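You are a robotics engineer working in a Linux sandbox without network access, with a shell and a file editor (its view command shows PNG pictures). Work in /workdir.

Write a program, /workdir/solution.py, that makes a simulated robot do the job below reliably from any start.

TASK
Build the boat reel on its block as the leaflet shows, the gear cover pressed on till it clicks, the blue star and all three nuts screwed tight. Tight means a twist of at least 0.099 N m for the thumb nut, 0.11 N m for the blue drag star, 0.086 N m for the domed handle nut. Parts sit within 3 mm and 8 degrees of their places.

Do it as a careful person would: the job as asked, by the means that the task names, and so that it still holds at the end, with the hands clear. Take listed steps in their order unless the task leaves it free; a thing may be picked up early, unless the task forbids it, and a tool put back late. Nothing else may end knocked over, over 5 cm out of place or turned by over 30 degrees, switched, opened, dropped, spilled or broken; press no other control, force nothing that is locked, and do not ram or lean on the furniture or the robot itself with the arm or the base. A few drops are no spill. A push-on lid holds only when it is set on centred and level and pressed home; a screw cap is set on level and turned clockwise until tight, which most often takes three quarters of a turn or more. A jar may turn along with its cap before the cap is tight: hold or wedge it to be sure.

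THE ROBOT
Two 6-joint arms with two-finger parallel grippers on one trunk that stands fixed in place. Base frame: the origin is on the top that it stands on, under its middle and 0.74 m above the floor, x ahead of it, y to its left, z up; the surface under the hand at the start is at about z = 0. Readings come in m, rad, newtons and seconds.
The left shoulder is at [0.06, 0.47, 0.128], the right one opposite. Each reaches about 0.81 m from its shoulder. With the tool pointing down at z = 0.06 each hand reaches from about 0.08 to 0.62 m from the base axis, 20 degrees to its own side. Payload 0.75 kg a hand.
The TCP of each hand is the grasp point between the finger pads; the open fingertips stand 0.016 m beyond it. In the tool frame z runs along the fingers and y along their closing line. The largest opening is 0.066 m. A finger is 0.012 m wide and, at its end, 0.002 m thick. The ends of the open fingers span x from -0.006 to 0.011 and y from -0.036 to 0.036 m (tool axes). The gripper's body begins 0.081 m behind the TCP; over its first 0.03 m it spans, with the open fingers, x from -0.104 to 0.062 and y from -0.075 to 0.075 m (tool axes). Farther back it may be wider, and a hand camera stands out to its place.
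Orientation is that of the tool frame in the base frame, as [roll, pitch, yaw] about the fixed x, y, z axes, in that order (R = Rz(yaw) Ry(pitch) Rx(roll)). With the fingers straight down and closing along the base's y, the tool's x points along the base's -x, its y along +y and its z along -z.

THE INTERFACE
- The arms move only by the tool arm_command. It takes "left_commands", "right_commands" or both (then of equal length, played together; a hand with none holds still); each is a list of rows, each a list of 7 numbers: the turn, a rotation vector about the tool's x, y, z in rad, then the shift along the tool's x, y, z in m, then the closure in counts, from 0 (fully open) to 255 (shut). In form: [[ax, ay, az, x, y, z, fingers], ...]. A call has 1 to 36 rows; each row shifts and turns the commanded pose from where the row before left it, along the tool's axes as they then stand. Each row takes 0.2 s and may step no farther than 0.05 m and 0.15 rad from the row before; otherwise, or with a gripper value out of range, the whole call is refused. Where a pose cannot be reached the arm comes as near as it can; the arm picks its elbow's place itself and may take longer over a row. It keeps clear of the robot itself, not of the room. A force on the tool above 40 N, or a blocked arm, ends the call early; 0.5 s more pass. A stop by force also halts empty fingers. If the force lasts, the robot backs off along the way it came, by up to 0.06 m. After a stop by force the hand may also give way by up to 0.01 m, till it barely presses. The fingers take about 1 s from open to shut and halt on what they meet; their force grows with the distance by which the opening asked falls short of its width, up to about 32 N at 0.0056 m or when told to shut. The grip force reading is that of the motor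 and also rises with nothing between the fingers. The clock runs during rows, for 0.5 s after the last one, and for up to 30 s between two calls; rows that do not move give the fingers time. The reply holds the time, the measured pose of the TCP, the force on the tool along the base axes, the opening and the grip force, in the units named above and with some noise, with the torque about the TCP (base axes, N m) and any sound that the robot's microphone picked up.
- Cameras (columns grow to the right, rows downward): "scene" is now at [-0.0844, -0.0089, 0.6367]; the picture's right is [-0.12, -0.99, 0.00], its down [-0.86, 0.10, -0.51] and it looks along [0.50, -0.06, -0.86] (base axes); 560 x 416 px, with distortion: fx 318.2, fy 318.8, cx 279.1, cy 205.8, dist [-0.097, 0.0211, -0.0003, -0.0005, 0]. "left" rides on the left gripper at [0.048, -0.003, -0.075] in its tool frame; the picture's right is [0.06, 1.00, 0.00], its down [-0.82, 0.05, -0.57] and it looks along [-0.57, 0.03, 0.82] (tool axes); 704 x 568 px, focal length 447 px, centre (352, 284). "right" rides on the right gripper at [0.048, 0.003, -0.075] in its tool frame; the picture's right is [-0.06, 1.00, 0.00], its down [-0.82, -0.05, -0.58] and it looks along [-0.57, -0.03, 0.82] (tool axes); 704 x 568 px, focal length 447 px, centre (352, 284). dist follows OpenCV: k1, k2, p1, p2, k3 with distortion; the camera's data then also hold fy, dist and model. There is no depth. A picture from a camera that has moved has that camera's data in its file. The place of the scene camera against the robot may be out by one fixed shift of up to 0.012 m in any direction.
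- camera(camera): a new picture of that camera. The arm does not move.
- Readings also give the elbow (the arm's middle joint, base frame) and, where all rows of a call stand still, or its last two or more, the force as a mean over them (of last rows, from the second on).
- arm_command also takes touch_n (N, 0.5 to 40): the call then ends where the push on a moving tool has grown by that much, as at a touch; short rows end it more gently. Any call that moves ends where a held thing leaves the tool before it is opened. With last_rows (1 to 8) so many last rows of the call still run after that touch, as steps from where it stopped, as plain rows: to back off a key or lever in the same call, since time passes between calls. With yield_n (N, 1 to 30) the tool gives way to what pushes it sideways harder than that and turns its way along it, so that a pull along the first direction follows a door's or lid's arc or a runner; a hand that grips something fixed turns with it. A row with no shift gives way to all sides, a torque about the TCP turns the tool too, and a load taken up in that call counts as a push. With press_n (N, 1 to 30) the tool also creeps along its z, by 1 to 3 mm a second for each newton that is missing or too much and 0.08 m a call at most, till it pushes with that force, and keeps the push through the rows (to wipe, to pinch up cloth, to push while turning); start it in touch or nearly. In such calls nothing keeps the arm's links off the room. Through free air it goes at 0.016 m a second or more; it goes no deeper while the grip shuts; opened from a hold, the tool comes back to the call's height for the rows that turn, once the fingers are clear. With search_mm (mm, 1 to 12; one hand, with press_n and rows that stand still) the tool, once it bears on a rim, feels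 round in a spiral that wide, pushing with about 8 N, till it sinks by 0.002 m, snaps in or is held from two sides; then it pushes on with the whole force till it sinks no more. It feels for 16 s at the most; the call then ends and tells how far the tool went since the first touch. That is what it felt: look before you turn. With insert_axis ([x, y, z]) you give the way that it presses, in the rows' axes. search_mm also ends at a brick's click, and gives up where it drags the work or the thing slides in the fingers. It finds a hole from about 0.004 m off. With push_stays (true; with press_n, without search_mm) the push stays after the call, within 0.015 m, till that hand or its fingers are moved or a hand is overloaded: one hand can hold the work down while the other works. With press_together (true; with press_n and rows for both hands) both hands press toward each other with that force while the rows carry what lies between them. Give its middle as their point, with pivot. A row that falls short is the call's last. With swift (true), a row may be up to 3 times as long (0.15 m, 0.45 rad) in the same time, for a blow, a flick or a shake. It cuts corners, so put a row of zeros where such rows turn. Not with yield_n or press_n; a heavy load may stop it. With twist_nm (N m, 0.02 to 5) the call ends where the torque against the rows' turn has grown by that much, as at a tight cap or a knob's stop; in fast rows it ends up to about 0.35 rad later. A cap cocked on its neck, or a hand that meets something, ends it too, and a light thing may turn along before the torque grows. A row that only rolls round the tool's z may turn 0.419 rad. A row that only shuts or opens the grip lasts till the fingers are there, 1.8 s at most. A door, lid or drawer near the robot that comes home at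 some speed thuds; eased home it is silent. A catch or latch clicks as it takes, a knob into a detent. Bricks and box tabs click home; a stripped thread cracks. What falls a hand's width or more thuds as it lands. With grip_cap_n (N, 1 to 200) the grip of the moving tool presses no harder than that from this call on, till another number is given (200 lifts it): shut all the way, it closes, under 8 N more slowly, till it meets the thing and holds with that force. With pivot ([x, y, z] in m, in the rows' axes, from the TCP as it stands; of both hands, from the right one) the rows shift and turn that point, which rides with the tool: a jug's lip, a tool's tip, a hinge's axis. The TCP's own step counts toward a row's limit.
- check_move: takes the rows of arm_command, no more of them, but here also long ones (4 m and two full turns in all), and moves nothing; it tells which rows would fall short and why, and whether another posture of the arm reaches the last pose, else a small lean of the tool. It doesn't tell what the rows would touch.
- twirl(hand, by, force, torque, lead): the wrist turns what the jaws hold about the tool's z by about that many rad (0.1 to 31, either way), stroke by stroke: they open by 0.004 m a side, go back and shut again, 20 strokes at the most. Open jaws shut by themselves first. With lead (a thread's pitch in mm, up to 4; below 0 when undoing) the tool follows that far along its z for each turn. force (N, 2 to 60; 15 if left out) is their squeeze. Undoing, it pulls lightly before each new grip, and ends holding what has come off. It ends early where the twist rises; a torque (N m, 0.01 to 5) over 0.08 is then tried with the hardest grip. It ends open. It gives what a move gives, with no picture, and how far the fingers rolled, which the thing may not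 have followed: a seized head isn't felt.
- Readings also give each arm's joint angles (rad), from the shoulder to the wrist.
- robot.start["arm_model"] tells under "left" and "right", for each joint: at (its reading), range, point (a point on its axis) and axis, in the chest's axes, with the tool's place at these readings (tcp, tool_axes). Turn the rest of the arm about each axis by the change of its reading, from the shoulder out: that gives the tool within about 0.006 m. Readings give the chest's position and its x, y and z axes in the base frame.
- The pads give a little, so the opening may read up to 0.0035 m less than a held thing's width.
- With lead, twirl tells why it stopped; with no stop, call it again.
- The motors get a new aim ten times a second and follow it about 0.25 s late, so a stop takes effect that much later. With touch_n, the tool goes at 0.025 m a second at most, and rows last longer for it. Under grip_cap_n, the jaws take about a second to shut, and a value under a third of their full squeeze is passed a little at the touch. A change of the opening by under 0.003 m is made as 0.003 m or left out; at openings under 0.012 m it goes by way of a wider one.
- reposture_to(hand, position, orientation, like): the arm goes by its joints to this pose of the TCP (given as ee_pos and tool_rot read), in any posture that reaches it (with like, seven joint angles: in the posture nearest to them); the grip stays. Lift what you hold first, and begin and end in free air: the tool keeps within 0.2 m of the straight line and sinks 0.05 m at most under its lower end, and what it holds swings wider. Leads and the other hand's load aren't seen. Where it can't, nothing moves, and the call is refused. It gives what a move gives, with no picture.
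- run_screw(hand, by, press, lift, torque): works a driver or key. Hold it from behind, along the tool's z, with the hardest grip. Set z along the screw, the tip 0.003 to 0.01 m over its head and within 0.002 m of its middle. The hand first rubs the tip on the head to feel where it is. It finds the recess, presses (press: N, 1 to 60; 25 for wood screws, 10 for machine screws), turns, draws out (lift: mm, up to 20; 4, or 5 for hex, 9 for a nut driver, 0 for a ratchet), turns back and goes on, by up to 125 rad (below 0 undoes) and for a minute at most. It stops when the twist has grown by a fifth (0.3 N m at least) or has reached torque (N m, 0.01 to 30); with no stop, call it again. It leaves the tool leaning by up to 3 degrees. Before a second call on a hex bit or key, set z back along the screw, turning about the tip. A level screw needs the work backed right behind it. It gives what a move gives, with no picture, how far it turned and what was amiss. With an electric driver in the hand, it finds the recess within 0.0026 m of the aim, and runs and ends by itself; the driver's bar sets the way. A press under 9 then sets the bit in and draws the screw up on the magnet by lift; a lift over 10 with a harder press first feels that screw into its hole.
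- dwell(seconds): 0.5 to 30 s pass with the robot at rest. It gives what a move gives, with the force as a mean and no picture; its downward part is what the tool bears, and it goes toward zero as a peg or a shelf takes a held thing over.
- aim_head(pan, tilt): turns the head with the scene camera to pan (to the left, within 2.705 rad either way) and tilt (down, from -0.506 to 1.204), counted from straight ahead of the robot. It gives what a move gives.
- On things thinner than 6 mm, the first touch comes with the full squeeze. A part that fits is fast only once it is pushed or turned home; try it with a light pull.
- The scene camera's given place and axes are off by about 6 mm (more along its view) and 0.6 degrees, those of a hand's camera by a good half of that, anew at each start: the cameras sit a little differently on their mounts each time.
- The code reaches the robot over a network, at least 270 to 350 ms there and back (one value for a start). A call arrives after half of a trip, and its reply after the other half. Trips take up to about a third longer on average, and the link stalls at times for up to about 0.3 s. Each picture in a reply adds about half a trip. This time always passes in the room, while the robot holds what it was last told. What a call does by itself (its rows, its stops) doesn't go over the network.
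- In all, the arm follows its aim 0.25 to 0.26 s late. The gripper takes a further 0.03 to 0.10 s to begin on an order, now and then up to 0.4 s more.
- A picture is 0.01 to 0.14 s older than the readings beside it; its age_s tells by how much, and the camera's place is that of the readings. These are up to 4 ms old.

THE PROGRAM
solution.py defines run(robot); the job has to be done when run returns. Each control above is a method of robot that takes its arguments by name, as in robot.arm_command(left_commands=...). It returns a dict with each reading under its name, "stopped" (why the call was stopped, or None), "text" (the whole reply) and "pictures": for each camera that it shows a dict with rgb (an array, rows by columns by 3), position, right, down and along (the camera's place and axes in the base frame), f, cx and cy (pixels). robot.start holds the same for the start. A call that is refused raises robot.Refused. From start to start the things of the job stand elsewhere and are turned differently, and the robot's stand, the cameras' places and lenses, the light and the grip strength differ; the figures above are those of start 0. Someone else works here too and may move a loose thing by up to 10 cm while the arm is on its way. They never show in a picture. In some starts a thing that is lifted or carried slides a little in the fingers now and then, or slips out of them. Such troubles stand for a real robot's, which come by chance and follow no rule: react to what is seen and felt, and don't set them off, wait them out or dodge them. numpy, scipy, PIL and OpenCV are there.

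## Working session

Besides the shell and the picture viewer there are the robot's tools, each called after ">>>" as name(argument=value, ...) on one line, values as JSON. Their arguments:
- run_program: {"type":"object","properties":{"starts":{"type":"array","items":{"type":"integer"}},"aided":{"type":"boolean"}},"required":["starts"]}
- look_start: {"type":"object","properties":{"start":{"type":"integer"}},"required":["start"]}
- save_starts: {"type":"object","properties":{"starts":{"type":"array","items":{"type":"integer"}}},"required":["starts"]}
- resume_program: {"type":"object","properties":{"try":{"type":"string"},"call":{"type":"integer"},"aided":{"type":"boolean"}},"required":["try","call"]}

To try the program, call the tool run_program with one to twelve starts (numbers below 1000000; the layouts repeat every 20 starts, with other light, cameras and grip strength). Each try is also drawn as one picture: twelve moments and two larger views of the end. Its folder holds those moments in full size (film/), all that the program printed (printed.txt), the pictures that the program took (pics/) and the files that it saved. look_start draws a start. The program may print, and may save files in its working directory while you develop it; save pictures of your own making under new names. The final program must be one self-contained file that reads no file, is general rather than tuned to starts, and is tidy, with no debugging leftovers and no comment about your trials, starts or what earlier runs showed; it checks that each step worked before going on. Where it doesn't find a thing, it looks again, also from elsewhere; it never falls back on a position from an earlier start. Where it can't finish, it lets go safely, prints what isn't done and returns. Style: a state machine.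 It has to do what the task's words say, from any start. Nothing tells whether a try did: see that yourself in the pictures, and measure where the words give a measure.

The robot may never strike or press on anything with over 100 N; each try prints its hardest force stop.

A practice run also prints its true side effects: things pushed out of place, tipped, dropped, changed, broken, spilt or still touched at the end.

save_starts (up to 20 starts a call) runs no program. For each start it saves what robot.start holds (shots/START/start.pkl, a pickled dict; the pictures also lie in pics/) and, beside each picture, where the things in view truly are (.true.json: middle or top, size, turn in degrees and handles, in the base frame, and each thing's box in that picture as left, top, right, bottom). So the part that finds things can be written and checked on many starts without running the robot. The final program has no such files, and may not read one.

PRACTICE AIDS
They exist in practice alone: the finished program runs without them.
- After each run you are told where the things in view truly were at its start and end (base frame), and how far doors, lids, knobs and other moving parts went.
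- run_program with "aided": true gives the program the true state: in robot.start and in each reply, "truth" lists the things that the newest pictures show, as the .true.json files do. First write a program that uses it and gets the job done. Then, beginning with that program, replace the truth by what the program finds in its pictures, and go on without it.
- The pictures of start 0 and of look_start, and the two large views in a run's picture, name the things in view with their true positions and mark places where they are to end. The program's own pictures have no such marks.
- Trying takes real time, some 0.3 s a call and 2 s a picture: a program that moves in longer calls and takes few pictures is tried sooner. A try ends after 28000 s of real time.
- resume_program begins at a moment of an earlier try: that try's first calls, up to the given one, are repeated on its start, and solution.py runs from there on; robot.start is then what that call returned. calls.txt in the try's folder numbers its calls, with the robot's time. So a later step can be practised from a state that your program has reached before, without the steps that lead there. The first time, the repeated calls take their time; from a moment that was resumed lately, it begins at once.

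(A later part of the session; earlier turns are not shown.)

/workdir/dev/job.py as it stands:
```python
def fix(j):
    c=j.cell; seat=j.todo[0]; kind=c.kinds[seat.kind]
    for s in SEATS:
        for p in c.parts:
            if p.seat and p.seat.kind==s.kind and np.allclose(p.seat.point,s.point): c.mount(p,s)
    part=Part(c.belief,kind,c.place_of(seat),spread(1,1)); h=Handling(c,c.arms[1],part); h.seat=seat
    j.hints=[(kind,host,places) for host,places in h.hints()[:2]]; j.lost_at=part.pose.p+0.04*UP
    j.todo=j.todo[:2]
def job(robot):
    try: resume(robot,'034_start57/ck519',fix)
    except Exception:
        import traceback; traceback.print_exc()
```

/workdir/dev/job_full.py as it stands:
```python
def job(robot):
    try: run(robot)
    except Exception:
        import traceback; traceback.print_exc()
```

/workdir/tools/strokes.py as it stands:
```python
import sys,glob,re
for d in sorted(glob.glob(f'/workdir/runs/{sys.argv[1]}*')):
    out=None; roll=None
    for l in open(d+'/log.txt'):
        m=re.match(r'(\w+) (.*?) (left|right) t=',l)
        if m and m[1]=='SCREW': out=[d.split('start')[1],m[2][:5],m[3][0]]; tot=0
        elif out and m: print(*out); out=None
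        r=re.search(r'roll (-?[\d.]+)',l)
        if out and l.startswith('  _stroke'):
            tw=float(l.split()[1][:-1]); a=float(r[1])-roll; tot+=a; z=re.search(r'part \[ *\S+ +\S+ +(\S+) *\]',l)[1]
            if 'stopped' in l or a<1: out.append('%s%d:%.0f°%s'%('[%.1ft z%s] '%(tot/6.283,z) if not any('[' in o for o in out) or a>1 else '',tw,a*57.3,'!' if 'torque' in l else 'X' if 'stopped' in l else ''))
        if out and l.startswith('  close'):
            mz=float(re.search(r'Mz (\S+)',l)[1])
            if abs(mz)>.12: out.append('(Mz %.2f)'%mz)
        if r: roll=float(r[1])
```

```bash
cd /workdir; cut -c1-240 runs/036_start57/log.txt | head -80
```

```text
SEARCH black disc t=1246 call 519 cpu 2 real 1210
    look 126 peek r: arm [-0.   0.3 -0.1]  frame 0.78/146 ABSENT ['sleeve 0.29/10']
    look 127 peek r: arm [-0.3  0.1  0. ]  frame 0.68/150 
  note t=1258 look 127: expect black disc@[-59. -24. 134.] t25 w0.55 e4.6 | 
  note t=1258 look 127: expect black disc@[-59. -25. 135.] t28 w0.66 e9.7 | black disc@[-60. -25. 140.] t31 w0.26 e-8.8 | 
  missing []
CHOOSE black disc t=1258 call 525 cpu 10 real 1230
PICK black disc right t=1258 call 525 cpu 10 real 1230 cost 0.4 from [-59. -24. 133.] tilt 28
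    look 128 reach r: arm [-0.3  0.2 -0.1] free black_disc [-1.1  0.9  0.3 -1.  -0.9 -0.1] sup 0.91/44 frame 0.81/80 
    look 129 reach r: arm [0.2 0.2 0.2] free black_disc [-0.   0.1 -0.   1.2 -0.   0.1] sup 0.92/45 frame 0.85/86 
    look 130 pick r: arm [-0.1 -0.1 -0.2] free black_disc [-0.1  0.2 -0.   1.5  0.7  0.3] sup 0.94/48 frame 0.78/82 
  close : t=1283 gap 28.5 Mz 0.05 Fz 0 part [-59.9 -22.6 133.3] tilt 30.0 yaw 101.9 tip [-60.3 -19.7 133.4] lean 20 roll -0.89 
    look 131 pick r: arm [-0.   0.2  0.1] held black_disc [-0.1 -0.2  0.1  0.4 -2.3 -0. ] sup 0.93/35 frame 0.83/73 
    look 132 pick r: arm [-0.2  0.1 -0.1] held black_disc [-0.  -0.   0.1  0.3 -0.6  0. ] sup 0.97/35 frame 0.82/76 
  pick : t=1287 gap 28.5 Mz -0.04 Fz -4 part [-59.7 -23.1 158.9] tilt 32.7 yaw 101.7 tip [-60.3 -20.5 159.1] lean 20 roll -0.86 
CARRY black disc right t=1287 call 537 cpu 12 real 1250
    look 133 carry r: arm [-0.2  0.4  0.2] held black_disc [ 0.   0.   0.1  0.2 -0.5  0. ] sup 0.96/35 frame 0.77/101 
    look 134 carry r: arm [0.  0.  0.1] held black_disc [-0.  -0.   0.1 -0.1 -0.3 -0. ] sup 0.94/35 frame 0.76/106 
  carry 49.0: t=1299 gap 28.5 Mz 0.06 Fz 1 part [-1.1 -0.4 51.6] tilt 0.1 yaw -0.1 tip [ 1.3 -0.4 50.3] lean 14 roll 2.60 
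FIT black disc right t=1299 call 541 cpu 13 real 1263
    look 135 centre r: arm [ 0.1 -0.   0.1] held black_disc [-0.  -0.   0.   0.  -0.1  0. ] sup 0.94/35 frame 0.76/102 
  centre 49.0: t=1303 gap 28.5 Mz -0.01 Fz 0 part [ 0.  -0.2 49. ] tilt 0.7 yaw -0.0 tip [ 2.4 -0.2 47.8] lean 13 roll 2.60 
  ease_down 42.0: t=1306 gap 28.5 Mz -0.01 Fz 2 part [-0.2 -0.  43.2] tilt 1.3 yaw -0.1 tip [ 2.2 -0.  42.1] lean 12 roll 2.60 
  lower 39.5: t=1308 gap 28.5 Mz 0.05 Fz 1 part [-0.6  0.2 38.8] tilt 0.2 yaw -0.2 tip [ 1.7  0.2 37.6] lean 14 roll 2.59 
    look 136 centre r: arm [-0.2  0.4  0.1] held black_disc [ 0.  -0.  -0.  -0.  -0.  -0.2] sup 0.92/34 frame 0.77/105 
    look 137 centre r: arm [ 0.2  0.  -0. ] held black_disc [ 0.   0.  -0.  -0.1 -0.   0. ] sup 0.91/34 frame 0.75/101 
    look 138 centre r: arm [0. 0. 0.] held black_disc [-0.   0.   0.  -0.  -0.1 -0. ] sup 0.91/35 frame 0.77/101 
  centre 38.5: t=1330 gap 28.5 Mz 0.04 Fz -3 part [ 1.2  0.  38.4] tilt 0.5 yaw -0.3 tip [ 3.5  0.  37.2] lean 14 roll 2.60 
  ease_down 31.5: t=1332 gap 28.5 Mz 0.07 Fz -1 part [-0.2 -0.5 31.6] tilt 0.8 yaw -0.4 tip [ 2.2 -0.6 30.4] lean 13 roll 2.60 
  lower : t=1338 gap 28.5 Mz 0.03 Fz 5 part [ 0.6 -0.3  6.6] tilt 0.2 yaw -0.2 tip [ 3.  -0.3  5.3] lean 14 roll 2.58 
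  ease_down : t=1340 gap 28.5 Mz 0.03 Fz 6 part [-0.2  0.1  5.9] tilt 0.2 yaw -0.3 tip [2.1 0.  4.6] lean 14 roll 2.58 
CHECK black disc right t=1340 call 565 cpu 14 real 1309
    look 139 leave_seated r: arm [-0.1  0.2  0.3] free black_disc [ 0.1  0.  -0.4 -0.2  0.1  0. ] sup 0.85/42 frame 0.79/116 
  leave_seated : t=1344 gap 44.5 Mz -0.06 Fz -7 part [-0.1  0.1 -0.5] tilt 0.3 yaw -0.3 tip [ 1.5  0.1 32.4] lean 14 roll 2.59 
CHOOSE steel disc t=1344 call 568 cpu 15 real 1314
PICK steel disc right t=1344 call 568 cpu 15 real 1314 cost 0.1 from [85.  0. 21.] tilt 1
    look 140 reach r: arm [0.4 0.4 0.1] free steel_disc [-0. -0.  0.  0.  0. -0.] sup 0.91/54 frame 0.62/96 
    look 141 reach r: arm [0.2 0.  0.1] free steel_disc [ 0.  0. -0.  0.  0.  0.] sup 0.93/56 frame 0.53/74 
    FIND_FRAME 0.40/56 [0. 0. 0. 0. 0. 0.]
    look 142 pick r: arm [ 0.1  0.3 -0.1] free steel_disc [-0. -0.  0.  0.  0.  0.] sup 0.94/58 frame 0.40/56 
  close : t=1374 gap 28.9 Mz -0.04 Fz -1 part [85.   0.1 20.9] tilt 0.5 yaw -150.0 tip [83.  -0.9 19.7] lean 1 roll -2.80 
    look 143 pick r: arm [ 0.  -0.  -0.1] held steel_disc [ 0.8 -0.2  0.   0.3 -0.1  0. ] sup 0.92/46 frame 0.40/40 
    look 144 pick r: arm [-0.1  0.   0.1] held steel_disc [ 0.2  0.  -0.2  0.5 -1.2 -0. ] sup 0.81/46 frame 0.65/68 
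  pick : t=1377 gap 28.9 Mz -0.01 Fz -4 part [85.2  0.5 43.4] tilt 1.2 yaw -150.1 tip [82.4 -1.2 42. ] lean 0 roll -2.80 
CARRY steel disc right t=1377 call 583 cpu 19 real 1341
    look 145 carry r: arm [-0.2  0.  -0.2] held steel_disc [-0.2  0.1  0.1 -0.8  0.9 -0. ] sup 0.86/46 frame 0.82/69 ABSENT ['sleeve 0.11/13']
    look 146 carry r: arm [-0.2  0.   0. ] held steel_disc [-0.  -0.   0.  -0.1  0.3 -0. ] sup 0.85/46 frame 0.81/66 ABSENT ['sleeve 0.11/14']
  carry 45.0: t=1392 gap 28.9 Mz -0.06 Fz -4 part [-0.6 -0.3 47. ] tilt 0.6 yaw 0.1 tip [ 2.3 -0.3 45.7] lean 1 roll 2.14 
FIT steel disc right t=1392 call 588 cpu 20 real 1357
    look 147 centre r: arm [ 0.  -0.  -0.1] held steel_disc [-0.   0.   0.  -0.1 -0.1 -0. ] sup 0.84/46 frame 0.82/66 ABSENT ['sleeve 0.12/13']
  centre 45.0: t=1400 gap 28.9 Mz -0.01 Fz 3 part [ 0.1  0.2 45.9] tilt 0.1 yaw 0.1 tip [ 3.   0.1 44.6] lean 0 roll 2.14 
  ease_down 38.0: t=1403 gap 28.9 Mz 0.01 Fz 1 part [ 0.3 -0.2 39.3] tilt 0.8 yaw 0.0 tip [ 3.3 -0.3 38. ] lean 1 roll 2.14 
  lower 35.5: t=1405 gap 28.9 Mz -0.04 Fz -0 part [ 0.2  0.1 35.8] tilt 0.1 yaw 0.0 tip [ 3.2 -0.  34.6] lean 0 roll 2.14 
    look 148 centre r: arm [0.  0.1 0.1] held steel_disc [-0.   0.   0.   0.1  0.   0. ] sup 0.91/42 frame 0.72/63 ABSENT ['sleeve 0.15/14']
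  centre 34.5: t=1409 gap 28.9 Mz 0.03 Fz -2 part [-0.1  0.3 34.1] tilt 0.3 yaw 0.0 tip [ 2.8  0.3 32.9] lean 1 roll 2.14 
  ease_down 27.5: t=1412 gap 28.9 Mz -0.04 Fz 3 part [ 0.3  0.  29.7] tilt 1.0 yaw 0.0 tip [ 3.2 -0.1 28.4] lean 1 roll 2.14 
  lower : t=1418 gap 28.9 Mz 0.01 Fz 5 part [0.2 0.3 5.2] tilt 0.2 yaw 0.1 tip [3.2 0.2 4. ] lean 0 roll 2.14 
  ease_down : t=1419 gap 28.9 Mz 0.06 Fz -1 part [ 0.4 -0.3  3. ] tilt 0.7 yaw 0.1 tip [ 3.3 -0.4  1.7] lean 1 roll 2.14 
CHECK steel disc right t=1419 call 602 cpu 21 real 1393
    look 149 leave_seated r: arm [ 0.1 -0.   0.2] free steel_disc [-0.5  0.4  1.3 -0.6 -0.3  0. ] sup 0.94/44 frame 0.72/75 ABSENT ['sleeve 0.13/14']
  leave_seated : t=1423 gap 44.1 Mz -0.05 Fz -6 part [-0.6 -0.2  1.3] tilt 0.7 yaw 0.1 tip [ 4.   0.4 32.1] lean 1 roll 2.13 
CHOOSE  t=1423 call 605 cpu 22 real 1398
FINISH  t=1423 call 605 cpu 22 real 1398
The reel is built.
```

```bash
cd /workdir; cp dev/job_full.py dev/job.py; rm -rf runs/030_* runs/031_*; df -h /workdir | tail -1
```

```text
/dev/vda        252G   15G   67G  18% /
```

>>> run_program(starts=[71,77,61,63,64,65,67,70,72,79,68,75], aided=true)

```text
start 71: the program ran to its end; ended at 2103 s after 958 calls; force stops 0; side effects: none; picture: runs/037_start71/film.png
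truly, at the start (base frame, m): spool with yellow line middle [0.133, 0.336, 0.02], turned 53.0 degrees; side plate middle [0.24, 0.178, 0.053], turned -90.0 degrees; steel pinion middle [0.271, -0.048, 0.021], turned -103.0 degrees; brass main gear middle [0.33, 0.17, 0.019], turned -90.0 degrees; black drag disc middle [0.325, 0.085, 0.023], turned -90.0 degrees; steel drag disc middle [0.325, 0.0, 0.023], turned -90.0 degrees; brass spacer sleeve middle [0.053, -0.142, 0.008], turned -76.0 degrees; crank handle middle [0.32, -0.15, 0.034], turned -90.0 degrees; thumb nut middle [0.171, 0.264, 0.022], turned -13.0 degrees; thumb nut middle [0.236, 0.264, 0.022], turned 97.0 degrees; black gear cover middle [0.166, -0.342, 0.011], turned 174.0 degrees; blue drag star middle [0.14, -0.196, 0.026], turned -90.0 degrees; domed handle nut middle [0.193, -0.111, 0.021], turned -99.0 degrees
truly, at the end (base frame, m): spool with yellow line middle [0.18, 0.001, 0.063], turned 84.0 degrees; side plate middle [0.181, -0.012, 0.117], turned -90.0 degrees; steel pinion middle [0.181, 0.001, 0.099], turned -112.0 degrees; brass main gear middle [0.181, -0.025, 0.097], turned 148.0 degrees; black drag disc middle [0.181, -0.025, 0.103], turned -104.0 degrees; steel drag disc middle [0.181, -0.025, 0.107], turned -121.0 degrees; crank handle middle [0.181, -0.025, 0.151], turned 90.0 degrees; thumb nut middle [0.202, 0.024, 0.1], turned 8.0 degrees; thumb nut middle [0.158, 0.024, 0.1], turned 175.0 degrees; black gear cover middle [0.181, -0.019, 0.104], turned -90.0 degrees; blue drag star middle [0.182, -0.024, 0.131], turned 27.0 degrees; domed handle nut middle [0.181, -0.025, 0.148], turned -124.0 degrees

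start 77: the program ran to its end; ended at 1940 s after 859 calls; force stops 0; side effects: none; picture: runs/037_start77/film.png
truly, at the start (base frame, m): spool with yellow line middle [0.219, 0.265, 0.02], turned 118.0 degrees; side plate middle [0.29, 0.128, 0.053], turned -90.0 degrees; steel pinion middle [0.302, -0.044, 0.021], turned -164.0 degrees; brass main gear middle [0.38, 0.12, 0.019], turned -90.0 degrees; black drag disc middle [0.375, 0.035, 0.023], turned -90.0 degrees; steel drag disc middle [0.375, -0.05, 0.023], turned -90.0 degrees; brass spacer sleeve middle [0.422, -0.279, 0.022], turned 142.0 degrees; crank handle middle [0.37, -0.2, 0.034], turned -90.0 degrees; thumb nut middle [0.152, 0.009, 0.022], turned -33.0 degrees; thumb nut middle [0.158, 0.181, 0.022], turned -112.0 degrees; black gear cover middle [0.321, -0.365, 0.011], turned 92.0 degrees; blue drag star middle [0.19, -0.246, 0.026], turned -90.0 degrees; domed handle nut middle [0.331, -0.269, 0.021], turned 146.0 degrees; boat reel frame middle [0.23, -0.058, 0.061], turned -90.0 degrees; boat reel board middle [0.29, -0.05, 0.013], turned -90.0 degrees; boat reel leaflet middle [0.574, -0.028, 0.133], turned -91.0 degrees
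truly, at the end (base frame, m): spool with yellow line middle [0.231, -0.05, 0.063], turned 42.0 degrees; side plate middle [0.231, -0.062, 0.117], turned -90.0 degrees; steel pinion middle [0.231, -0.05, 0.099], turned -114.0 degrees; brass main gear middle [0.231, -0.075, 0.097], turned -46.0 degrees; steel drag disc middle [0.231, -0.076, 0.107], turned 14.0 degrees; crank handle middle [0.23, -0.075, 0.151], turned -90.0 degrees; thumb nut middle [0.209, -0.027, 0.1], turned 123.0 degrees; thumb nut middle [0.253, -0.027, 0.1], turned 91.0 degrees; black gear cover middle [0.23, -0.068, 0.104], turned -90.0 degrees; blue drag star middle [0.231, -0.074, 0.131], turned 50.0 degrees; domed handle nut middle [0.23, -0.075, 0.148], turned 171.0 degrees

start 61: the program ran to its end; ended at 2003 s after 868 calls; force stops 0; side effects: none; picture: runs/037_start61/film.png
truly, at the start (base frame, m): spool with yellow line middle [0.269, 0.352, 0.026], turned 131.0 degrees; side plate middle [0.29, 0.228, 0.053], turned -90.0 degrees; steel pinion middle [0.339, 0.032, 0.021], turned 171.0 degrees; brass main gear middle [0.38, 0.22, 0.019], turned -90.0 degrees; black drag disc middle [0.375, 0.135, 0.023], turned -90.0 degrees; steel drag disc middle [0.375, 0.05, 0.023], turned -90.0 degrees; brass spacer sleeve middle [0.238, -0.244, 0.008], turned 63.0 degrees; crank handle middle [0.37, -0.1, 0.034], turned -90.0 degrees; thumb nut middle [0.336, 0.335, 0.007], turned 180.0 degrees; black gear cover middle [0.375, -0.216, 0.025], turned 93.0 degrees; blue drag star middle [0.19, -0.146, 0.026], turned -90.0 degrees; domed handle nut middle [0.3, -0.248, 0.007], turned 158.0 degrees; boat reel frame middle [0.23, 0.042, 0.061], turned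 -90.0 degrees; boat reel board middle [0.29, 0.05, 0.013], turned -90.0 degrees; boat reel leaflet middle [0.565, 0.049, 0.133], turned -88.0 degrees
truly, at the end (base frame, m): spool with yellow line middle [0.23, 0.051, 0.063], turned 134.0 degrees; side plate middle [0.23, 0.038, 0.117], turned -90.0 degrees; steel pinion middle [0.23, 0.05, 0.099], turned 158.0 degrees; brass main gear middle [0.23, 0.025, 0.097], turned -16.0 degrees; black drag disc middle [0.23, 0.025, 0.103], turned 119.0 degrees; steel drag disc middle [0.23, 0.025, 0.107], turned -151.0 degrees; crank handle middle [0.23, 0.026, 0.151], turned -91.0 degrees; thumb nut middle [0.208, 0.073, 0.1], turned 176.0 degrees; thumb nut middle [0.252, 0.073, 0.1], turned 151.0 degrees; black gear cover middle [0.23, 0.032, 0.104], turned -90.0 degrees; blue drag star middle [0.231, 0.026, 0.131], turned 51.0 degrees; domed handle nut middle [0.23, 0.025, 0.148], turned -102.0 degrees

start 63: the program ran to its end; ended at 2359 s after 1007 calls; force stops 0; side effects: none; picture: runs/037_start63/film.png
truly, at the start (base frame, m): spool with yellow line middle [0.141, 0.334, 0.02], turned 88.0 degrees; side plate middle [0.24, 0.178, 0.053], turned -90.0 degrees; steel pinion middle [0.3, 0.049, 0.021], turned 58.0 degrees; brass main gear middle [0.33, 0.17, 0.019], turned -90.0 degrees; black drag disc middle [0.325, 0.085, 0.023], turned -90.0 degrees; steel drag disc middle [0.325, 0.0, 0.023], turned -90.0 degrees; brass spacer sleeve middle [0.169, 0.085, 0.022], turned 119.0 degrees; crank handle middle [0.32, -0.15, 0.034], turned -90.0 degrees; thumb nut middle [0.072, -0.122, 0.008], turned -120.0 degrees; thumb nut middle [0.12, 0.303, 0.008], turned -149.0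 degrees; black gear cover middle [0.263, -0.303, 0.018], turned 103.0 degrees; blue drag star middle [0.14, -0.196, 0.026], turned -90.0 degrees; domed handle nut middle [0.093, -0.078, 0.021], turned -177.0 degrees; boat reel leaflet middle [0.518, -0.056, 0.133], turned -93.0 degrees
truly, at the end (base frame, m): spool with yellow line middle [0.18, 0.0, 0.063], turned 120.0 degrees; side plate middle [0.181, -0.012, 0.117], turned -90.0 degrees; steel drag disc middle [0.18, -0.024, 0.107], turned -15.0 degrees; brass spacer sleeve middle [0.181, -0.024, 0.117], turned 132.0 degrees; crank handle middle [0.18, -0.024, 0.151], turned -92.0 degrees; thumb nut middle [0.202, 0.023, 0.1], turned 42.0 degrees; thumb nut middle [0.158, 0.023, 0.1], turned 121.0 degrees; black gear cover middle [0.181, -0.018, 0.104], turned -93.0 degrees; blue drag star middle [0.18, -0.026, 0.131], turned -102.0 degrees; domed handle nut middle [0.18, -0.025, 0.148], turned 112.0 degrees

start 64: the program ran to its end; ended at 2232 s after 996 calls; force stops 0; side effects: none; picture: runs/037_start64/film.png
truly, at the start (base frame, m): spool with yellow line middle [0.062, 0.232, 0.02], turned 111.0 degrees; side plate middle [0.24, 0.178, 0.053], turned -90.0 degrees; steel pinion middle [0.362, 0.102, 0.021], turned 124.0 degrees; brass main gear middle [0.33, 0.17, 0.019], turned -90.0 degrees; black drag disc middle [0.325, 0.085, 0.023], turned -90.0 degrees; steel drag disc middle [0.325, 0.0, 0.023], turned -90.0 degrees; brass spacer sleeve middle [0.095, 0.15, 0.022], turned -58.0 degrees; crank handle middle [0.32, -0.15, 0.034], turned -90.0 degrees; thumb nut middle [0.21, 0.321, 0.008], turned 101.0 degrees; thumb nut middle [0.423, 0.04, 0.008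], turned 64.0 degrees; black gear cover middle [0.171, -0.283, 0.022], turned 62.0 degrees; blue drag star middle [0.14, -0.196, 0.026], turned -90.0 degrees; domed handle nut middle [0.091, -0.026, 0.021], turned -139.0 degrees
truly, at the end (base frame, m): spool with yellow line middle [0.18, 0.0, 0.063], turned 156.0 degrees; side plate middle [0.181, -0.012, 0.117], turned -90.0 degrees; steel drag disc middle [0.181, -0.024, 0.107], turned -45.0 degrees; brass spacer sleeve middle [0.18, -0.024, 0.117], turned -1.0 degrees; crank handle middle [0.181, -0.024, 0.151], turned 90.0 degrees; thumb nut middle [0.202, 0.024, 0.1], turned 176.0 degrees; thumb nut middle [0.158, 0.024, 0.1], turned 42.0 degrees; black gear cover middle [0.181, -0.018, 0.104], turned -89.0 degrees; blue drag star middle [0.18, -0.026, 0.131], turned -102.0 degrees; domed handle nut middle [0.181, -0.025, 0.148], turned 176.0 degrees

start 65: the program ran to its end; ended at 1899 s after 862 calls; force stops 0; side effects: none; picture: runs/037_start65/film.png
truly, at the start (base frame, m): spool with yellow line middle [0.234, 0.262, 0.02], turned 136.0 degrees; side plate middle [0.29, 0.128, 0.053], turned -90.0 degrees; steel pinion middle [0.412, -0.086, 0.021], turned -72.0 degrees; brass main gear middle [0.38, 0.12, 0.019], turned -90.0 degrees; black drag disc middle [0.375, 0.035, 0.023], turned -90.0 degrees; steel drag disc middle [0.375, -0.05, 0.023], turned -90.0 degrees; brass spacer sleeve middle [0.272, -0.231, 0.022], turned -118.0 degrees; crank handle middle [0.37, -0.2, 0.034], turned -90.0 degrees; thumb nut middle [0.3, 0.215, 0.022], turned 178.0 degrees; thumb nut middle [0.426, 0.076, 0.022], turned -134.0 degrees; black gear cover middle [0.096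, -0.22, 0.011], turned -29.0 degrees; blue drag star middle [0.19, -0.246, 0.026], turned -90.0 degrees; domed handle nut middle [0.428, -0.219, 0.021], turned 153.0 degrees; boat reel frame middle [0.23, -0.058, 0.061], turned -90.0 degrees; boat reel board middle [0.29, -0.05, 0.013], turned -90.0 degrees; boat reel leaflet middle [0.561, -0.103, 0.133], turned -91.0 degrees
truly, at the end (base frame, m): spool with yellow line middle [0.23, -0.05, 0.063], turned -149.0 degrees; side plate middle [0.231, -0.062, 0.117], turned -90.0 degrees; brass main gear middle [0.231, -0.075, 0.097], turned -120.0 degrees; black drag disc middle [0.231, -0.075, 0.103], turned -90.0 degrees; crank handle middle [0.232, -0.075, 0.151], turned -91.0 degrees; thumb nut middle [0.253, -0.027, 0.1], turned -28.0 degrees; thumb nut middle [0.209, -0.027, 0.1], turned 172.0 degrees; black gear cover middle [0.231, -0.069, 0.104], turned -90.0 degrees; blue drag star middle [0.23, -0.075, 0.131], turned -179.0 degrees; domed handle nut middle [0.231, -0.075, 0.148], turned 67.0 degrees

start 67: the program ran to its end; ended at 2148 s after 936 calls; force stops 0; side effects: none; picture: runs/037_start67/film.png
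truly, at the start (base frame, m): spool with yellow line middle [0.111, 0.158, 0.034], turned 142.0 degrees; side plate middle [0.24, 0.178, 0.053], turned -90.0 degrees; steel pinion middle [0.289, 0.037, 0.021], turned -51.0 degrees; brass main gear middle [0.33, 0.17, 0.019], turned -90.0 degrees; black drag disc middle [0.325, 0.085, 0.023], turned -90.0 degrees; steel drag disc middle [0.325, 0.0, 0.023], turned -90.0 degrees; brass spacer sleeve middle [0.085, -0.285, 0.007], turned -27.0 degrees; crank handle middle [0.32, -0.15, 0.034], turned -90.0 degrees; thumb nut middle [0.338, 0.249, 0.022], turned -150.0 degrees; thumb nut middle [0.074, 0.272, 0.008], turned -29.0 degrees; black gear cover middle [0.277, -0.295, 0.019], turned -40.0 degrees; blue drag star middle [0.14, -0.196, 0.026], turned -90.0 degrees; domed handle nut middle [0.219, -0.137, 0.021], turned -18.0 degrees; boat reel frame middle [0.18, -0.008, 0.061], turned -90.0 degrees; boat reel board middle [0.24, 0.0, 0.013], turned -90.0 degrees; boat reel leaflet middle [0.518, 0.056, 0.133], turned -94.0 degrees
truly, at the end (base frame, m): spool with yellow line middle [0.178, -0.001, 0.063], turned 102.0 degrees; side plate middle [0.178, -0.013, 0.117], turned -89.0 degrees; steel pinion middle [0.179, 0.0, 0.099], turned -66.0 degrees; brass main gear middle [0.179, -0.025, 0.097], turned -89.0 degrees; black drag disc middle [0.179, -0.025, 0.103], turned 61.0 degrees; crank handle middle [0.178, -0.026, 0.151], turned 90.0 degrees; thumb nut middle [0.2, 0.023, 0.1], turned 66.0 degrees; thumb nut middle [0.156, 0.022, 0.1], turned 26.0 degrees; black gear cover middle [0.178, -0.019, 0.104], turned -89.0 degrees; blue drag star middle [0.177, -0.026, 0.131], turned -147.0 degrees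; domed handle nut middle [0.178, -0.026, 0.148], turned -123.0 degrees

start 70: the program ran to its end; ended at 2108 s after 954 calls; force stops 0; side effects: none; picture: runs/037_start70/film.png
truly, at the start (base frame, m): spool with yellow line middle [0.108, 0.193, 0.034], turned -117.0 degrees; side plate middle [0.24, 0.228, 0.053], turned -90.0 degrees; steel pinion middle [0.365, -0.026, 0.021], turned -38.0 degrees; brass main gear middle [0.33, 0.22, 0.019], turned -90.0 degrees; black drag disc middle [0.325, 0.135, 0.023], turned -90.0 degrees; steel drag disc middle [0.325, 0.05, 0.023], turned -90.0 degrees; brass spacer sleeve middle [0.094, -0.049, 0.022], turned -100.0 degrees; crank handle middle [0.32, -0.1, 0.034], turned -90.0 degrees; thumb nut middle [0.249, 0.348, 0.007], turned -180.0 degrees; thumb nut middle [0.371, 0.153, 0.022], turned -162.0 degrees; black gear cover middle [0.12, -0.241, 0.02], turned 43.0 degrees; blue drag star middle [0.14, -0.146, 0.026], turned -90.0 degrees; domed handle nut middle [0.226, -0.098, 0.021], turned 46.0 degrees; boat reel frame middle [0.18, 0.042, 0.061], turned -90.0 degrees; boat reel board middle [0.24, 0.05, 0.013], turned -90.0 degrees; boat reel leaflet middle [0.51, 0.025, 0.133], turned -88.0 degrees
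truly, at the end (base frame, m): spool with yellow line middle [0.18, 0.051, 0.063], turned 68.0 degrees; side plate middle [0.18, 0.038, 0.117], turned -90.0 degrees; steel pinion middle [0.18, 0.051, 0.099], turned -100.0 degrees; brass main gear middle [0.179, 0.025, 0.097], turned 105.0 degrees; black drag disc middle [0.179, 0.025, 0.103], turned 179.0 degrees; steel drag disc middle [0.179, 0.025, 0.107], turned 135.0 degrees; crank handle middle [0.179, 0.025, 0.151], turned 89.0 degrees; thumb nut middle [0.158, 0.073, 0.1], turned -64.0 degrees; thumb nut middle [0.202, 0.073, 0.1], turned -6.0 degrees; black gear cover middle [0.18, 0.031, 0.104], turned -90.0 degrees; blue drag star middle [0.178, 0.024, 0.131], turned -165.0 degrees; domed handle nut middle [0.18, 0.025, 0.148], turned -8.0 degrees

start 72: the program ran to its end; ended at 2095 s after 915 calls; force stops 0; side effects: none; picture: runs/037_start72/film.png
truly, at the start (base frame, m): spool with yellow line middle [0.124, 0.303, 0.02], turned 165.0 degrees; side plate middle [0.24, 0.178, 0.053], turned -90.0 degrees; steel pinion middle [0.266, 0.012, 0.021], turned 18.0 degrees; brass main gear middle [0.33, 0.17, 0.019], turned -90.0 degrees; black drag disc middle [0.325, 0.085, 0.023], turned -90.0 degrees; steel drag disc middle [0.325, 0.0, 0.023], turned -90.0 degrees; brass spacer sleeve middle [0.366, -0.224, 0.022], turned -129.0 degrees; crank handle middle [0.32, -0.15, 0.034], turned -90.0 degrees; thumb nut middle [0.246, 0.286, 0.007], turned 0.0 degrees; thumb nut middle [0.335, 0.218, 0.022], turned -2.0 degrees; black gear cover middle [0.257, -0.287, 0.021], turned 90.0 degrees; blue drag star middle [0.14, -0.196, 0.026], turned -90.0 degrees; domed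 handle nut middle [0.162, -0.292, 0.007], turned -4.0 degrees; boat reel leaflet middle [0.521, -0.061, 0.133], turned -87.0 degrees; boat reel board middle [0.24, 0.0, 0.013], turned -90.0 degrees; boat reel frame middle [0.18, -0.008, 0.061], turned -90.0 degrees
truly, at the end (base frame, m): spool with yellow line middle [0.18, 0.001, 0.063], turned -89.0 degrees; side plate middle [0.181, -0.011, 0.117], turned -90.0 degrees; steel pinion middle [0.181, 0.001, 0.099], turned -40.0 degrees; brass main gear middle [0.181, -0.025, 0.097], turned -45.0 degrees; black drag disc middle [0.182, -0.024, 0.103], turned 30.0 degrees; crank handle middle [0.181, -0.024, 0.151], turned 90.0 degrees; thumb nut middle [0.158, 0.024, 0.1], turned -23.0 degrees; thumb nut middle [0.202, 0.024, 0.1], turned 110.0 degrees; black gear cover middle [0.181, -0.018, 0.104], turned -90.0 degrees; blue drag star middle [0.181, -0.026, 0.131], turned -101.0 degrees; domed handle nut middle [0.181, -0.024, 0.148], turned -156.0 degrees

start 79: the program ran to its end; ended at 2184 s after 944 calls; force stops 0; side effects: none; picture: runs/037_start79/film.png
truly, at the start (base frame, m): spool with yellow line middle [0.459, 0.234, 0.034], turned -146.0 degrees; side plate middle [0.34, 0.178, 0.053], turned -90.0 degrees; steel pinion middle [0.42, -0.06, 0.021], turned 94.0 degrees; brass main gear middle [0.43, 0.17, 0.019], turned -90.0 degrees; black drag disc middle [0.425, 0.085, 0.023], turned -90.0 degrees; steel drag disc middle [0.425, 0.0, 0.023], turned -90.0 degrees; brass spacer sleeve middle [0.194, -0.065, 0.022], turned 0.0 degrees; crank handle middle [0.42, -0.15, 0.034], turned -90.0 degrees; thumb nut middle [0.314, 0.304, 0.008], turned 124.0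 degrees; thumb nut middle [0.18, 0.164, 0.007], turned -90.0 degrees; black gear cover middle [0.388, -0.302, 0.018], turned 98.0 degrees; blue drag star middle [0.24, -0.196, 0.026], turned -90.0 degrees; domed handle nut middle [0.284, -0.14, 0.021], turned -158.0 degrees; boat reel frame middle [0.28, -0.008, 0.061], turned -90.0 degrees; boat reel board middle [0.34, 0.0, 0.013], turned -90.0 degrees; boat reel leaflet middle [0.61, -0.006, 0.133], turned -90.0 degrees
truly, at the end (base frame, m): spool with yellow line middle [0.28, 0.001, 0.063], turned -91.0 degrees; side plate middle [0.28, -0.011, 0.117], turned -91.0 degrees; steel pinion middle [0.28, 0.0, 0.099], turned 157.0 degrees; brass main gear middle [0.281, -0.024, 0.097], turned 148.0 degrees; black drag disc middle [0.281, -0.024, 0.103], turned -136.0 degrees; steel drag disc middle [0.281, -0.024, 0.107], turned -76.0 degrees; crank handle middle [0.281, -0.024, 0.151], turned -92.0 degrees; thumb nut middle [0.302, 0.023, 0.1], turned -135.0 degrees; thumb nut middle [0.258, 0.023, 0.1], turned 72.0 degrees; black gear cover middle [0.28, -0.018, 0.104], turned -90.0 degrees; blue drag star middle [0.28, -0.025, 0.131], turned -120.0 degrees; domed handle nut middle [0.28, -0.024, 0.148], turned -157.0 degrees

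start 68: the program ran to its end; ended at 2148 s after 933 calls; force stops 0; side effects: none; picture: runs/037_start68/film.png
truly, at the start (base frame, m): spool with yellow line middle [0.045, -0.122, 0.02], turned 92.0 degrees; side plate middle [0.24, 0.228, 0.053], turned -90.0 degrees; steel pinion middle [0.255, 0.15, 0.021], turned -90.0 degrees; brass main gear middle [0.33, 0.22, 0.019], turned -90.0 degrees; black drag disc middle [0.325, 0.135, 0.023], turned -90.0 degrees; steel drag disc middle [0.325, 0.05, 0.023], turned -90.0 degrees; brass spacer sleeve middle [0.114, -0.195, 0.022], turned 120.0 degrees; crank handle middle [0.32, -0.1, 0.034], turned -90.0 degrees; thumb nut middle [0.366, 0.102, 0.022], turned -37.0 degrees; thumb nut middle [0.059, 0.273, 0.008], turned 66.0 degrees; black gear cover middle [0.374, -0.132, 0.025], turned -85.0 degrees; blue drag star middle [0.14, -0.146, 0.026], turned -90.0 degrees; domed handle nut middle [0.248, -0.115, 0.021], turned -156.0 degrees; boat reel leaflet middle [0.52, 0.047, 0.133], turned -89.0 degrees; boat reel board middle [0.24, 0.05, 0.013], turned -90.0 degrees; boat reel frame middle [0.18, 0.042, 0.061], turned -90.0 degrees
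truly, at the end (base frame, m): spool with yellow line middle [0.181, 0.049, 0.063], turned 16.0 degrees; side plate middle [0.181, 0.037, 0.117], turned -89.0 degrees; steel pinion middle [0.181, 0.049, 0.099], turned -150.0 degrees; brass main gear middle [0.182, 0.024, 0.097], turned -164.0 degrees; black drag disc middle [0.182, 0.024, 0.103], turned -119.0 degrees; steel drag disc middle [0.182, 0.024, 0.107], turned -59.0 degrees; crank handle middle [0.182, 0.024, 0.151], turned -89.0 degrees; thumb nut middle [0.203, 0.072, 0.1], turned -156.0 degrees; thumb nut middle [0.159, 0.073, 0.1], turned -22.0 degrees; black gear cover middle [0.181, 0.031, 0.104], turned -89.0 degrees; blue drag star middle [0.18, 0.024, 0.131], turned -149.0 degrees; domed handle nut middle [0.182, 0.024, 0.148], turned -171.0 degrees

start 75: the program ran to its end; ended at 2010 s after 926 calls; force stops 0; side effects: none; picture: runs/037_start75/film.png
truly, at the start (base frame, m): spool with yellow line middle [0.162, 0.246, 0.034], turned 59.0 degrees; side plate middle [0.24, 0.178, 0.053], turned -90.0 degrees; steel pinion middle [0.329, -0.075, 0.021], turned -158.0 degrees; brass main gear middle [0.33, 0.17, 0.019], turned -90.0 degrees; black drag disc middle [0.325, 0.085, 0.023], turned -90.0 degrees; steel drag disc middle [0.325, 0.0, 0.023], turned -90.0 degrees; brass spacer sleeve middle [0.253, -0.227, 0.022], turned 160.0 degrees; crank handle middle [0.32, -0.15, 0.034], turned -90.0 degrees; thumb nut middle [0.075, 0.198, 0.008], turned 16.0 degrees; thumb nut middle [0.098, 0.29, 0.008], turned 88.0 degrees; black gear cover middle [0.158, -0.319, 0.011], turned 133.0 degrees; blue drag star middle [0.14, -0.196, 0.026], turned -90.0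 degrees; domed handle nut middle [0.362, -0.162, 0.021], turned -11.0 degrees; boat reel frame middle [0.18, -0.008, 0.061], turned -90.0 degrees; boat reel board middle [0.24, 0.0, 0.013], turned -90.0 degrees; boat reel leaflet middle [0.523, -0.067, 0.133], turned -88.0 degrees
truly, at the end (base frame, m): spool with yellow line middle [0.18, 0.0, 0.063], turned -150.0 degrees; side plate middle [0.18, -0.012, 0.117], turned -90.0 degrees; steel pinion middle [0.18, 0.0, 0.099], turned 160.0 degrees; brass main gear middle [0.18, -0.025, 0.097], turned 165.0 degrees; black drag disc middle [0.18, -0.025, 0.103], turned 165.0 degrees; crank handle middle [0.18, -0.025, 0.151], turned -90.0 degrees; thumb nut middle [0.158, 0.023, 0.1], turned -20.0 degrees; thumb nut middle [0.202, 0.023, 0.1], turned 145.0 degrees; black gear cover middle [0.18, -0.018, 0.104], turned -90.0 degrees; blue drag star middle [0.179, -0.026, 0.131], turned -131.0 degrees; domed handle nut middle [0.18, -0.025, 0.148], turned -6.0 degrees
```

```bash
cd /workdir && ls && ls runs | tail -30 && grep -E "^[A-Z_]+: |Not done|built" runs/037_*/log.txt | head -80
```

```text
ck
dev
pics
runs
shots
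solution.py
src
start0
tools
032_start30
032_start39
032_start5
033_start0
034_start40
034_start42
034_start46
034_start48
034_start49
034_start51
034_start53
034_start54
034_start55
034_start56
034_start57
034_start58
035_start0
036_start57
037_start61
037_start63
037_start64
037_start65
037_start67
037_start68
037_start70
037_start71
037_start72
037_start75
037_start77
037_start79
runs/037_start61/log.txt:CARRY: the arm was stopped on its way
runs/037_start61/log.txt:The reel is built.
runs/037_start63/log.txt:FIT: the spool does not go on to its pin
runs/037_start63/log.txt:SCREW: the stroke with the domed nut was cut short
runs/037_start63/log.txt:The reel is built.
runs/037_start64/log.txt:The reel is built.
runs/037_start65/log.txt:FIT: the side plate does not go on to its pin
runs/037_start65/log.txt:The reel is built.
runs/037_start67/log.txt:PICK: the move with the steel disc was cut short
runs/037_start67/log.txt:PICK: the crank is not where it was
runs/037_start67/log.txt:The reel is built.
runs/037_start68/log.txt:The reel is built.
runs/037_start70/log.txt:PICK: the move with the drag star was cut short
runs/037_start70/log.txt:The reel is built.
runs/037_start71/log.txt:PICK: the move with the spool was cut short
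runs/037_start71/log.txt:PICK: the move with the gear cover was cut short
runs/037_start71/log.txt:PICK: the arm was stopped on its way
runs/037_start71/log.txt:The reel is built.
runs/037_start72/log.txt:The reel is built.
runs/037_start75/log.txt:The reel is built.
runs/037_start77/log.txt:The reel is built.
runs/037_start79/log.txt:The reel is built.
```

```bash
cd /workdir && python tools/strokes.py 037 2>&1 | tail -80
```

```text
61 thumb l [6.3t z0.7] 128:55°! 128:6°! 207:2°! 207:35°
61 thumb l [6.2t z0.7] 128:27°! 128:2°! 207:2°! 207:35°
61 drag  r [0.1t z6.9] 165:25° [6.1t z0.5] 143:195°! 143:3°! 231:4°! 231:1°!
61 domed r [6.2t z0.] 111:261°! 111:1°! 180:35° 180:34°
63 thumb l [6.2t z1.] 128:213°! 128:34° [6.7t z0.5] 128:136°! 128:0°! 207:35° 207:9°!
63 thumb l [6.4t z0.7] 128:52°! 128:2°! 207:34° 207:34°
63 drag  r [6.0t z1.] 143:60°! 143:3°! 231:2°! 231:2°!
63 domed r [0.1t z4.7] 129:51° [6.3t z0.] 111:240°X
63 domed r [0.1t z0.5] 111:28°! 111:3°! 180:34° 180:4°!
64 thumb l [6.2t z0.7] 128:26°! 128:2°! 207:6°! 207:4°!
64 thumb l [6.3t z1.1] 128:27°! 128:3°! 207:4°! 207:2°!
64 drag  r [6.0t z0.7] 143:110°! 143:3°! 231:3°! 231:2°!
64 domed r [0.1t z5.2] 129:50° [6.1t z0.] 111:174°! 111:2°! 180:3°! 180:6°!
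65 thumb l [6.3t z1.3] 128:13°! 128:3°! 207:6°! 207:35°
65 thumb l [6.2t z1.2] 128:76°! 128:3°! 207:9°! 207:34°
65 drag  r (Mz -0.16) [6.0t z0.6] 143:229°! 143:2°! 231:2°! 231:3°!
65 domed r [6.1t z-0.1] 111:9°! 111:9°! 180:1°! 180:2°!
67 thumb l [6.2t z0.7] 128:144°! 128:3°! 207:2°! 207:5°!
67 thumb r [6.3t z0.9] 128:23°! 128:1°! 207:3°! 207:35°
67 drag  r [6.1t z1.] 143:53°! 143:3°! 231:2°! 231:3°!
67 domed r [6.2t z0.] 111:253°! 111:29°! 180:34° 180:20°!
68 thumb l [6.2t z0.6] 128:48°! 128:6°! 207:3°! 207:4°!
68 thumb l [6.2t z0.3] 128:266°! 128:5°! 207:4°! 207:1°!
68 drag  r [0.1t z6.7] 165:34° [6.0t z0.8] 143:185°! 143:6°! 231:1°! 231:2°!
68 domed r [6.3t z-0.1] 111:15°! 111:1°! 180:8°! 180:11°!
70 thumb l [6.2t z0.8] 128:41°! 128:3°! 207:2°! 207:3°!
70 thumb l [0.1t z6.8] 148:33° [6.3t z0.7] 128:262°! 128:4°! 207:34° 207:10°!
70 drag  r [6.1t z0.7] 143:221°! 143:3°! 231:11°! 231:1°!
70 domed r [6.5t z-0.3] 111:85°! 111:34° 111:9°! 111:1°! 180:2°! 180:1°!
71 thumb l [6.3t z0.9] 128:15°! 128:5°! 207:3°! 207:2°!
71 thumb l [6.3t z0.6] 128:29°! 128:2°! 207:3°! 207:1°!
71 drag  r [6.1t z0.8] 143:92°! 143:2°! 231:2°! 231:0°!
71 domed r [0.1t z5.] 129:33° [6.1t z-0.1] 111:203°! 111:23°! 180:3°! 180:4°!
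72 thumb l [6.2t z1.3] 128:264°! 128:8°! 207:2°! 207:34°
72 thumb r [6.3t z1.] 128:34°! 128:2°! 207:3°! 207:32°!
72 drag  r [6.0t z0.8] 143:105°! 143:5°! 231:3°! 231:2°!
72 domed r [6.1t z0.1] 111:180°! 111:2°! 180:33° 180:25°!
75 thumb l [6.2t z0.8] 128:17°! 128:5°! 207:35° 207:10°!
75 thumb l [0.1t z6.9] 148:32° [6.3t z0.9] 128:269°! 128:34° 128:5°! 128:2°! 207:36° 207:7°!
75 drag  r [6.1t z0.7] 143:119°! 143:2°! 231:1°! 231:1°!
75 domed r [6.2t z0.3] 111:136°! 111:2°! 180:3°! 180:3°!
77 thumb l [6.3t z1.2] 128:25°! 128:3°! 207:3°! 207:4°!
77 thumb r [6.3t z0.9] 128:85°! 128:3°! 207:7°! 207:35°
77 drag  r (Mz -0.15) [6.5t z0.7] 143:217°! 143:7°! 231:2°! 231:3°!
77 domed r [6.2t z0.] 111:161°! 111:6°! 180:6°! 180:34°
79 thumb l [6.2t z1.] 128:257°! 128:34° 128:1°! 128:1°! 207:1°! 207:1°!
79 thumb l [6.2t z0.6] 128:270°! 128:2°! 207:6°! 207:2°!
79 drag  r [6.0t z0.7] 143:134°! 143:1°! 231:1°! 231:1°!
79 domed r [6.2t z0.] 111:260°! 111:1°! 180:34° 180:18°!
```

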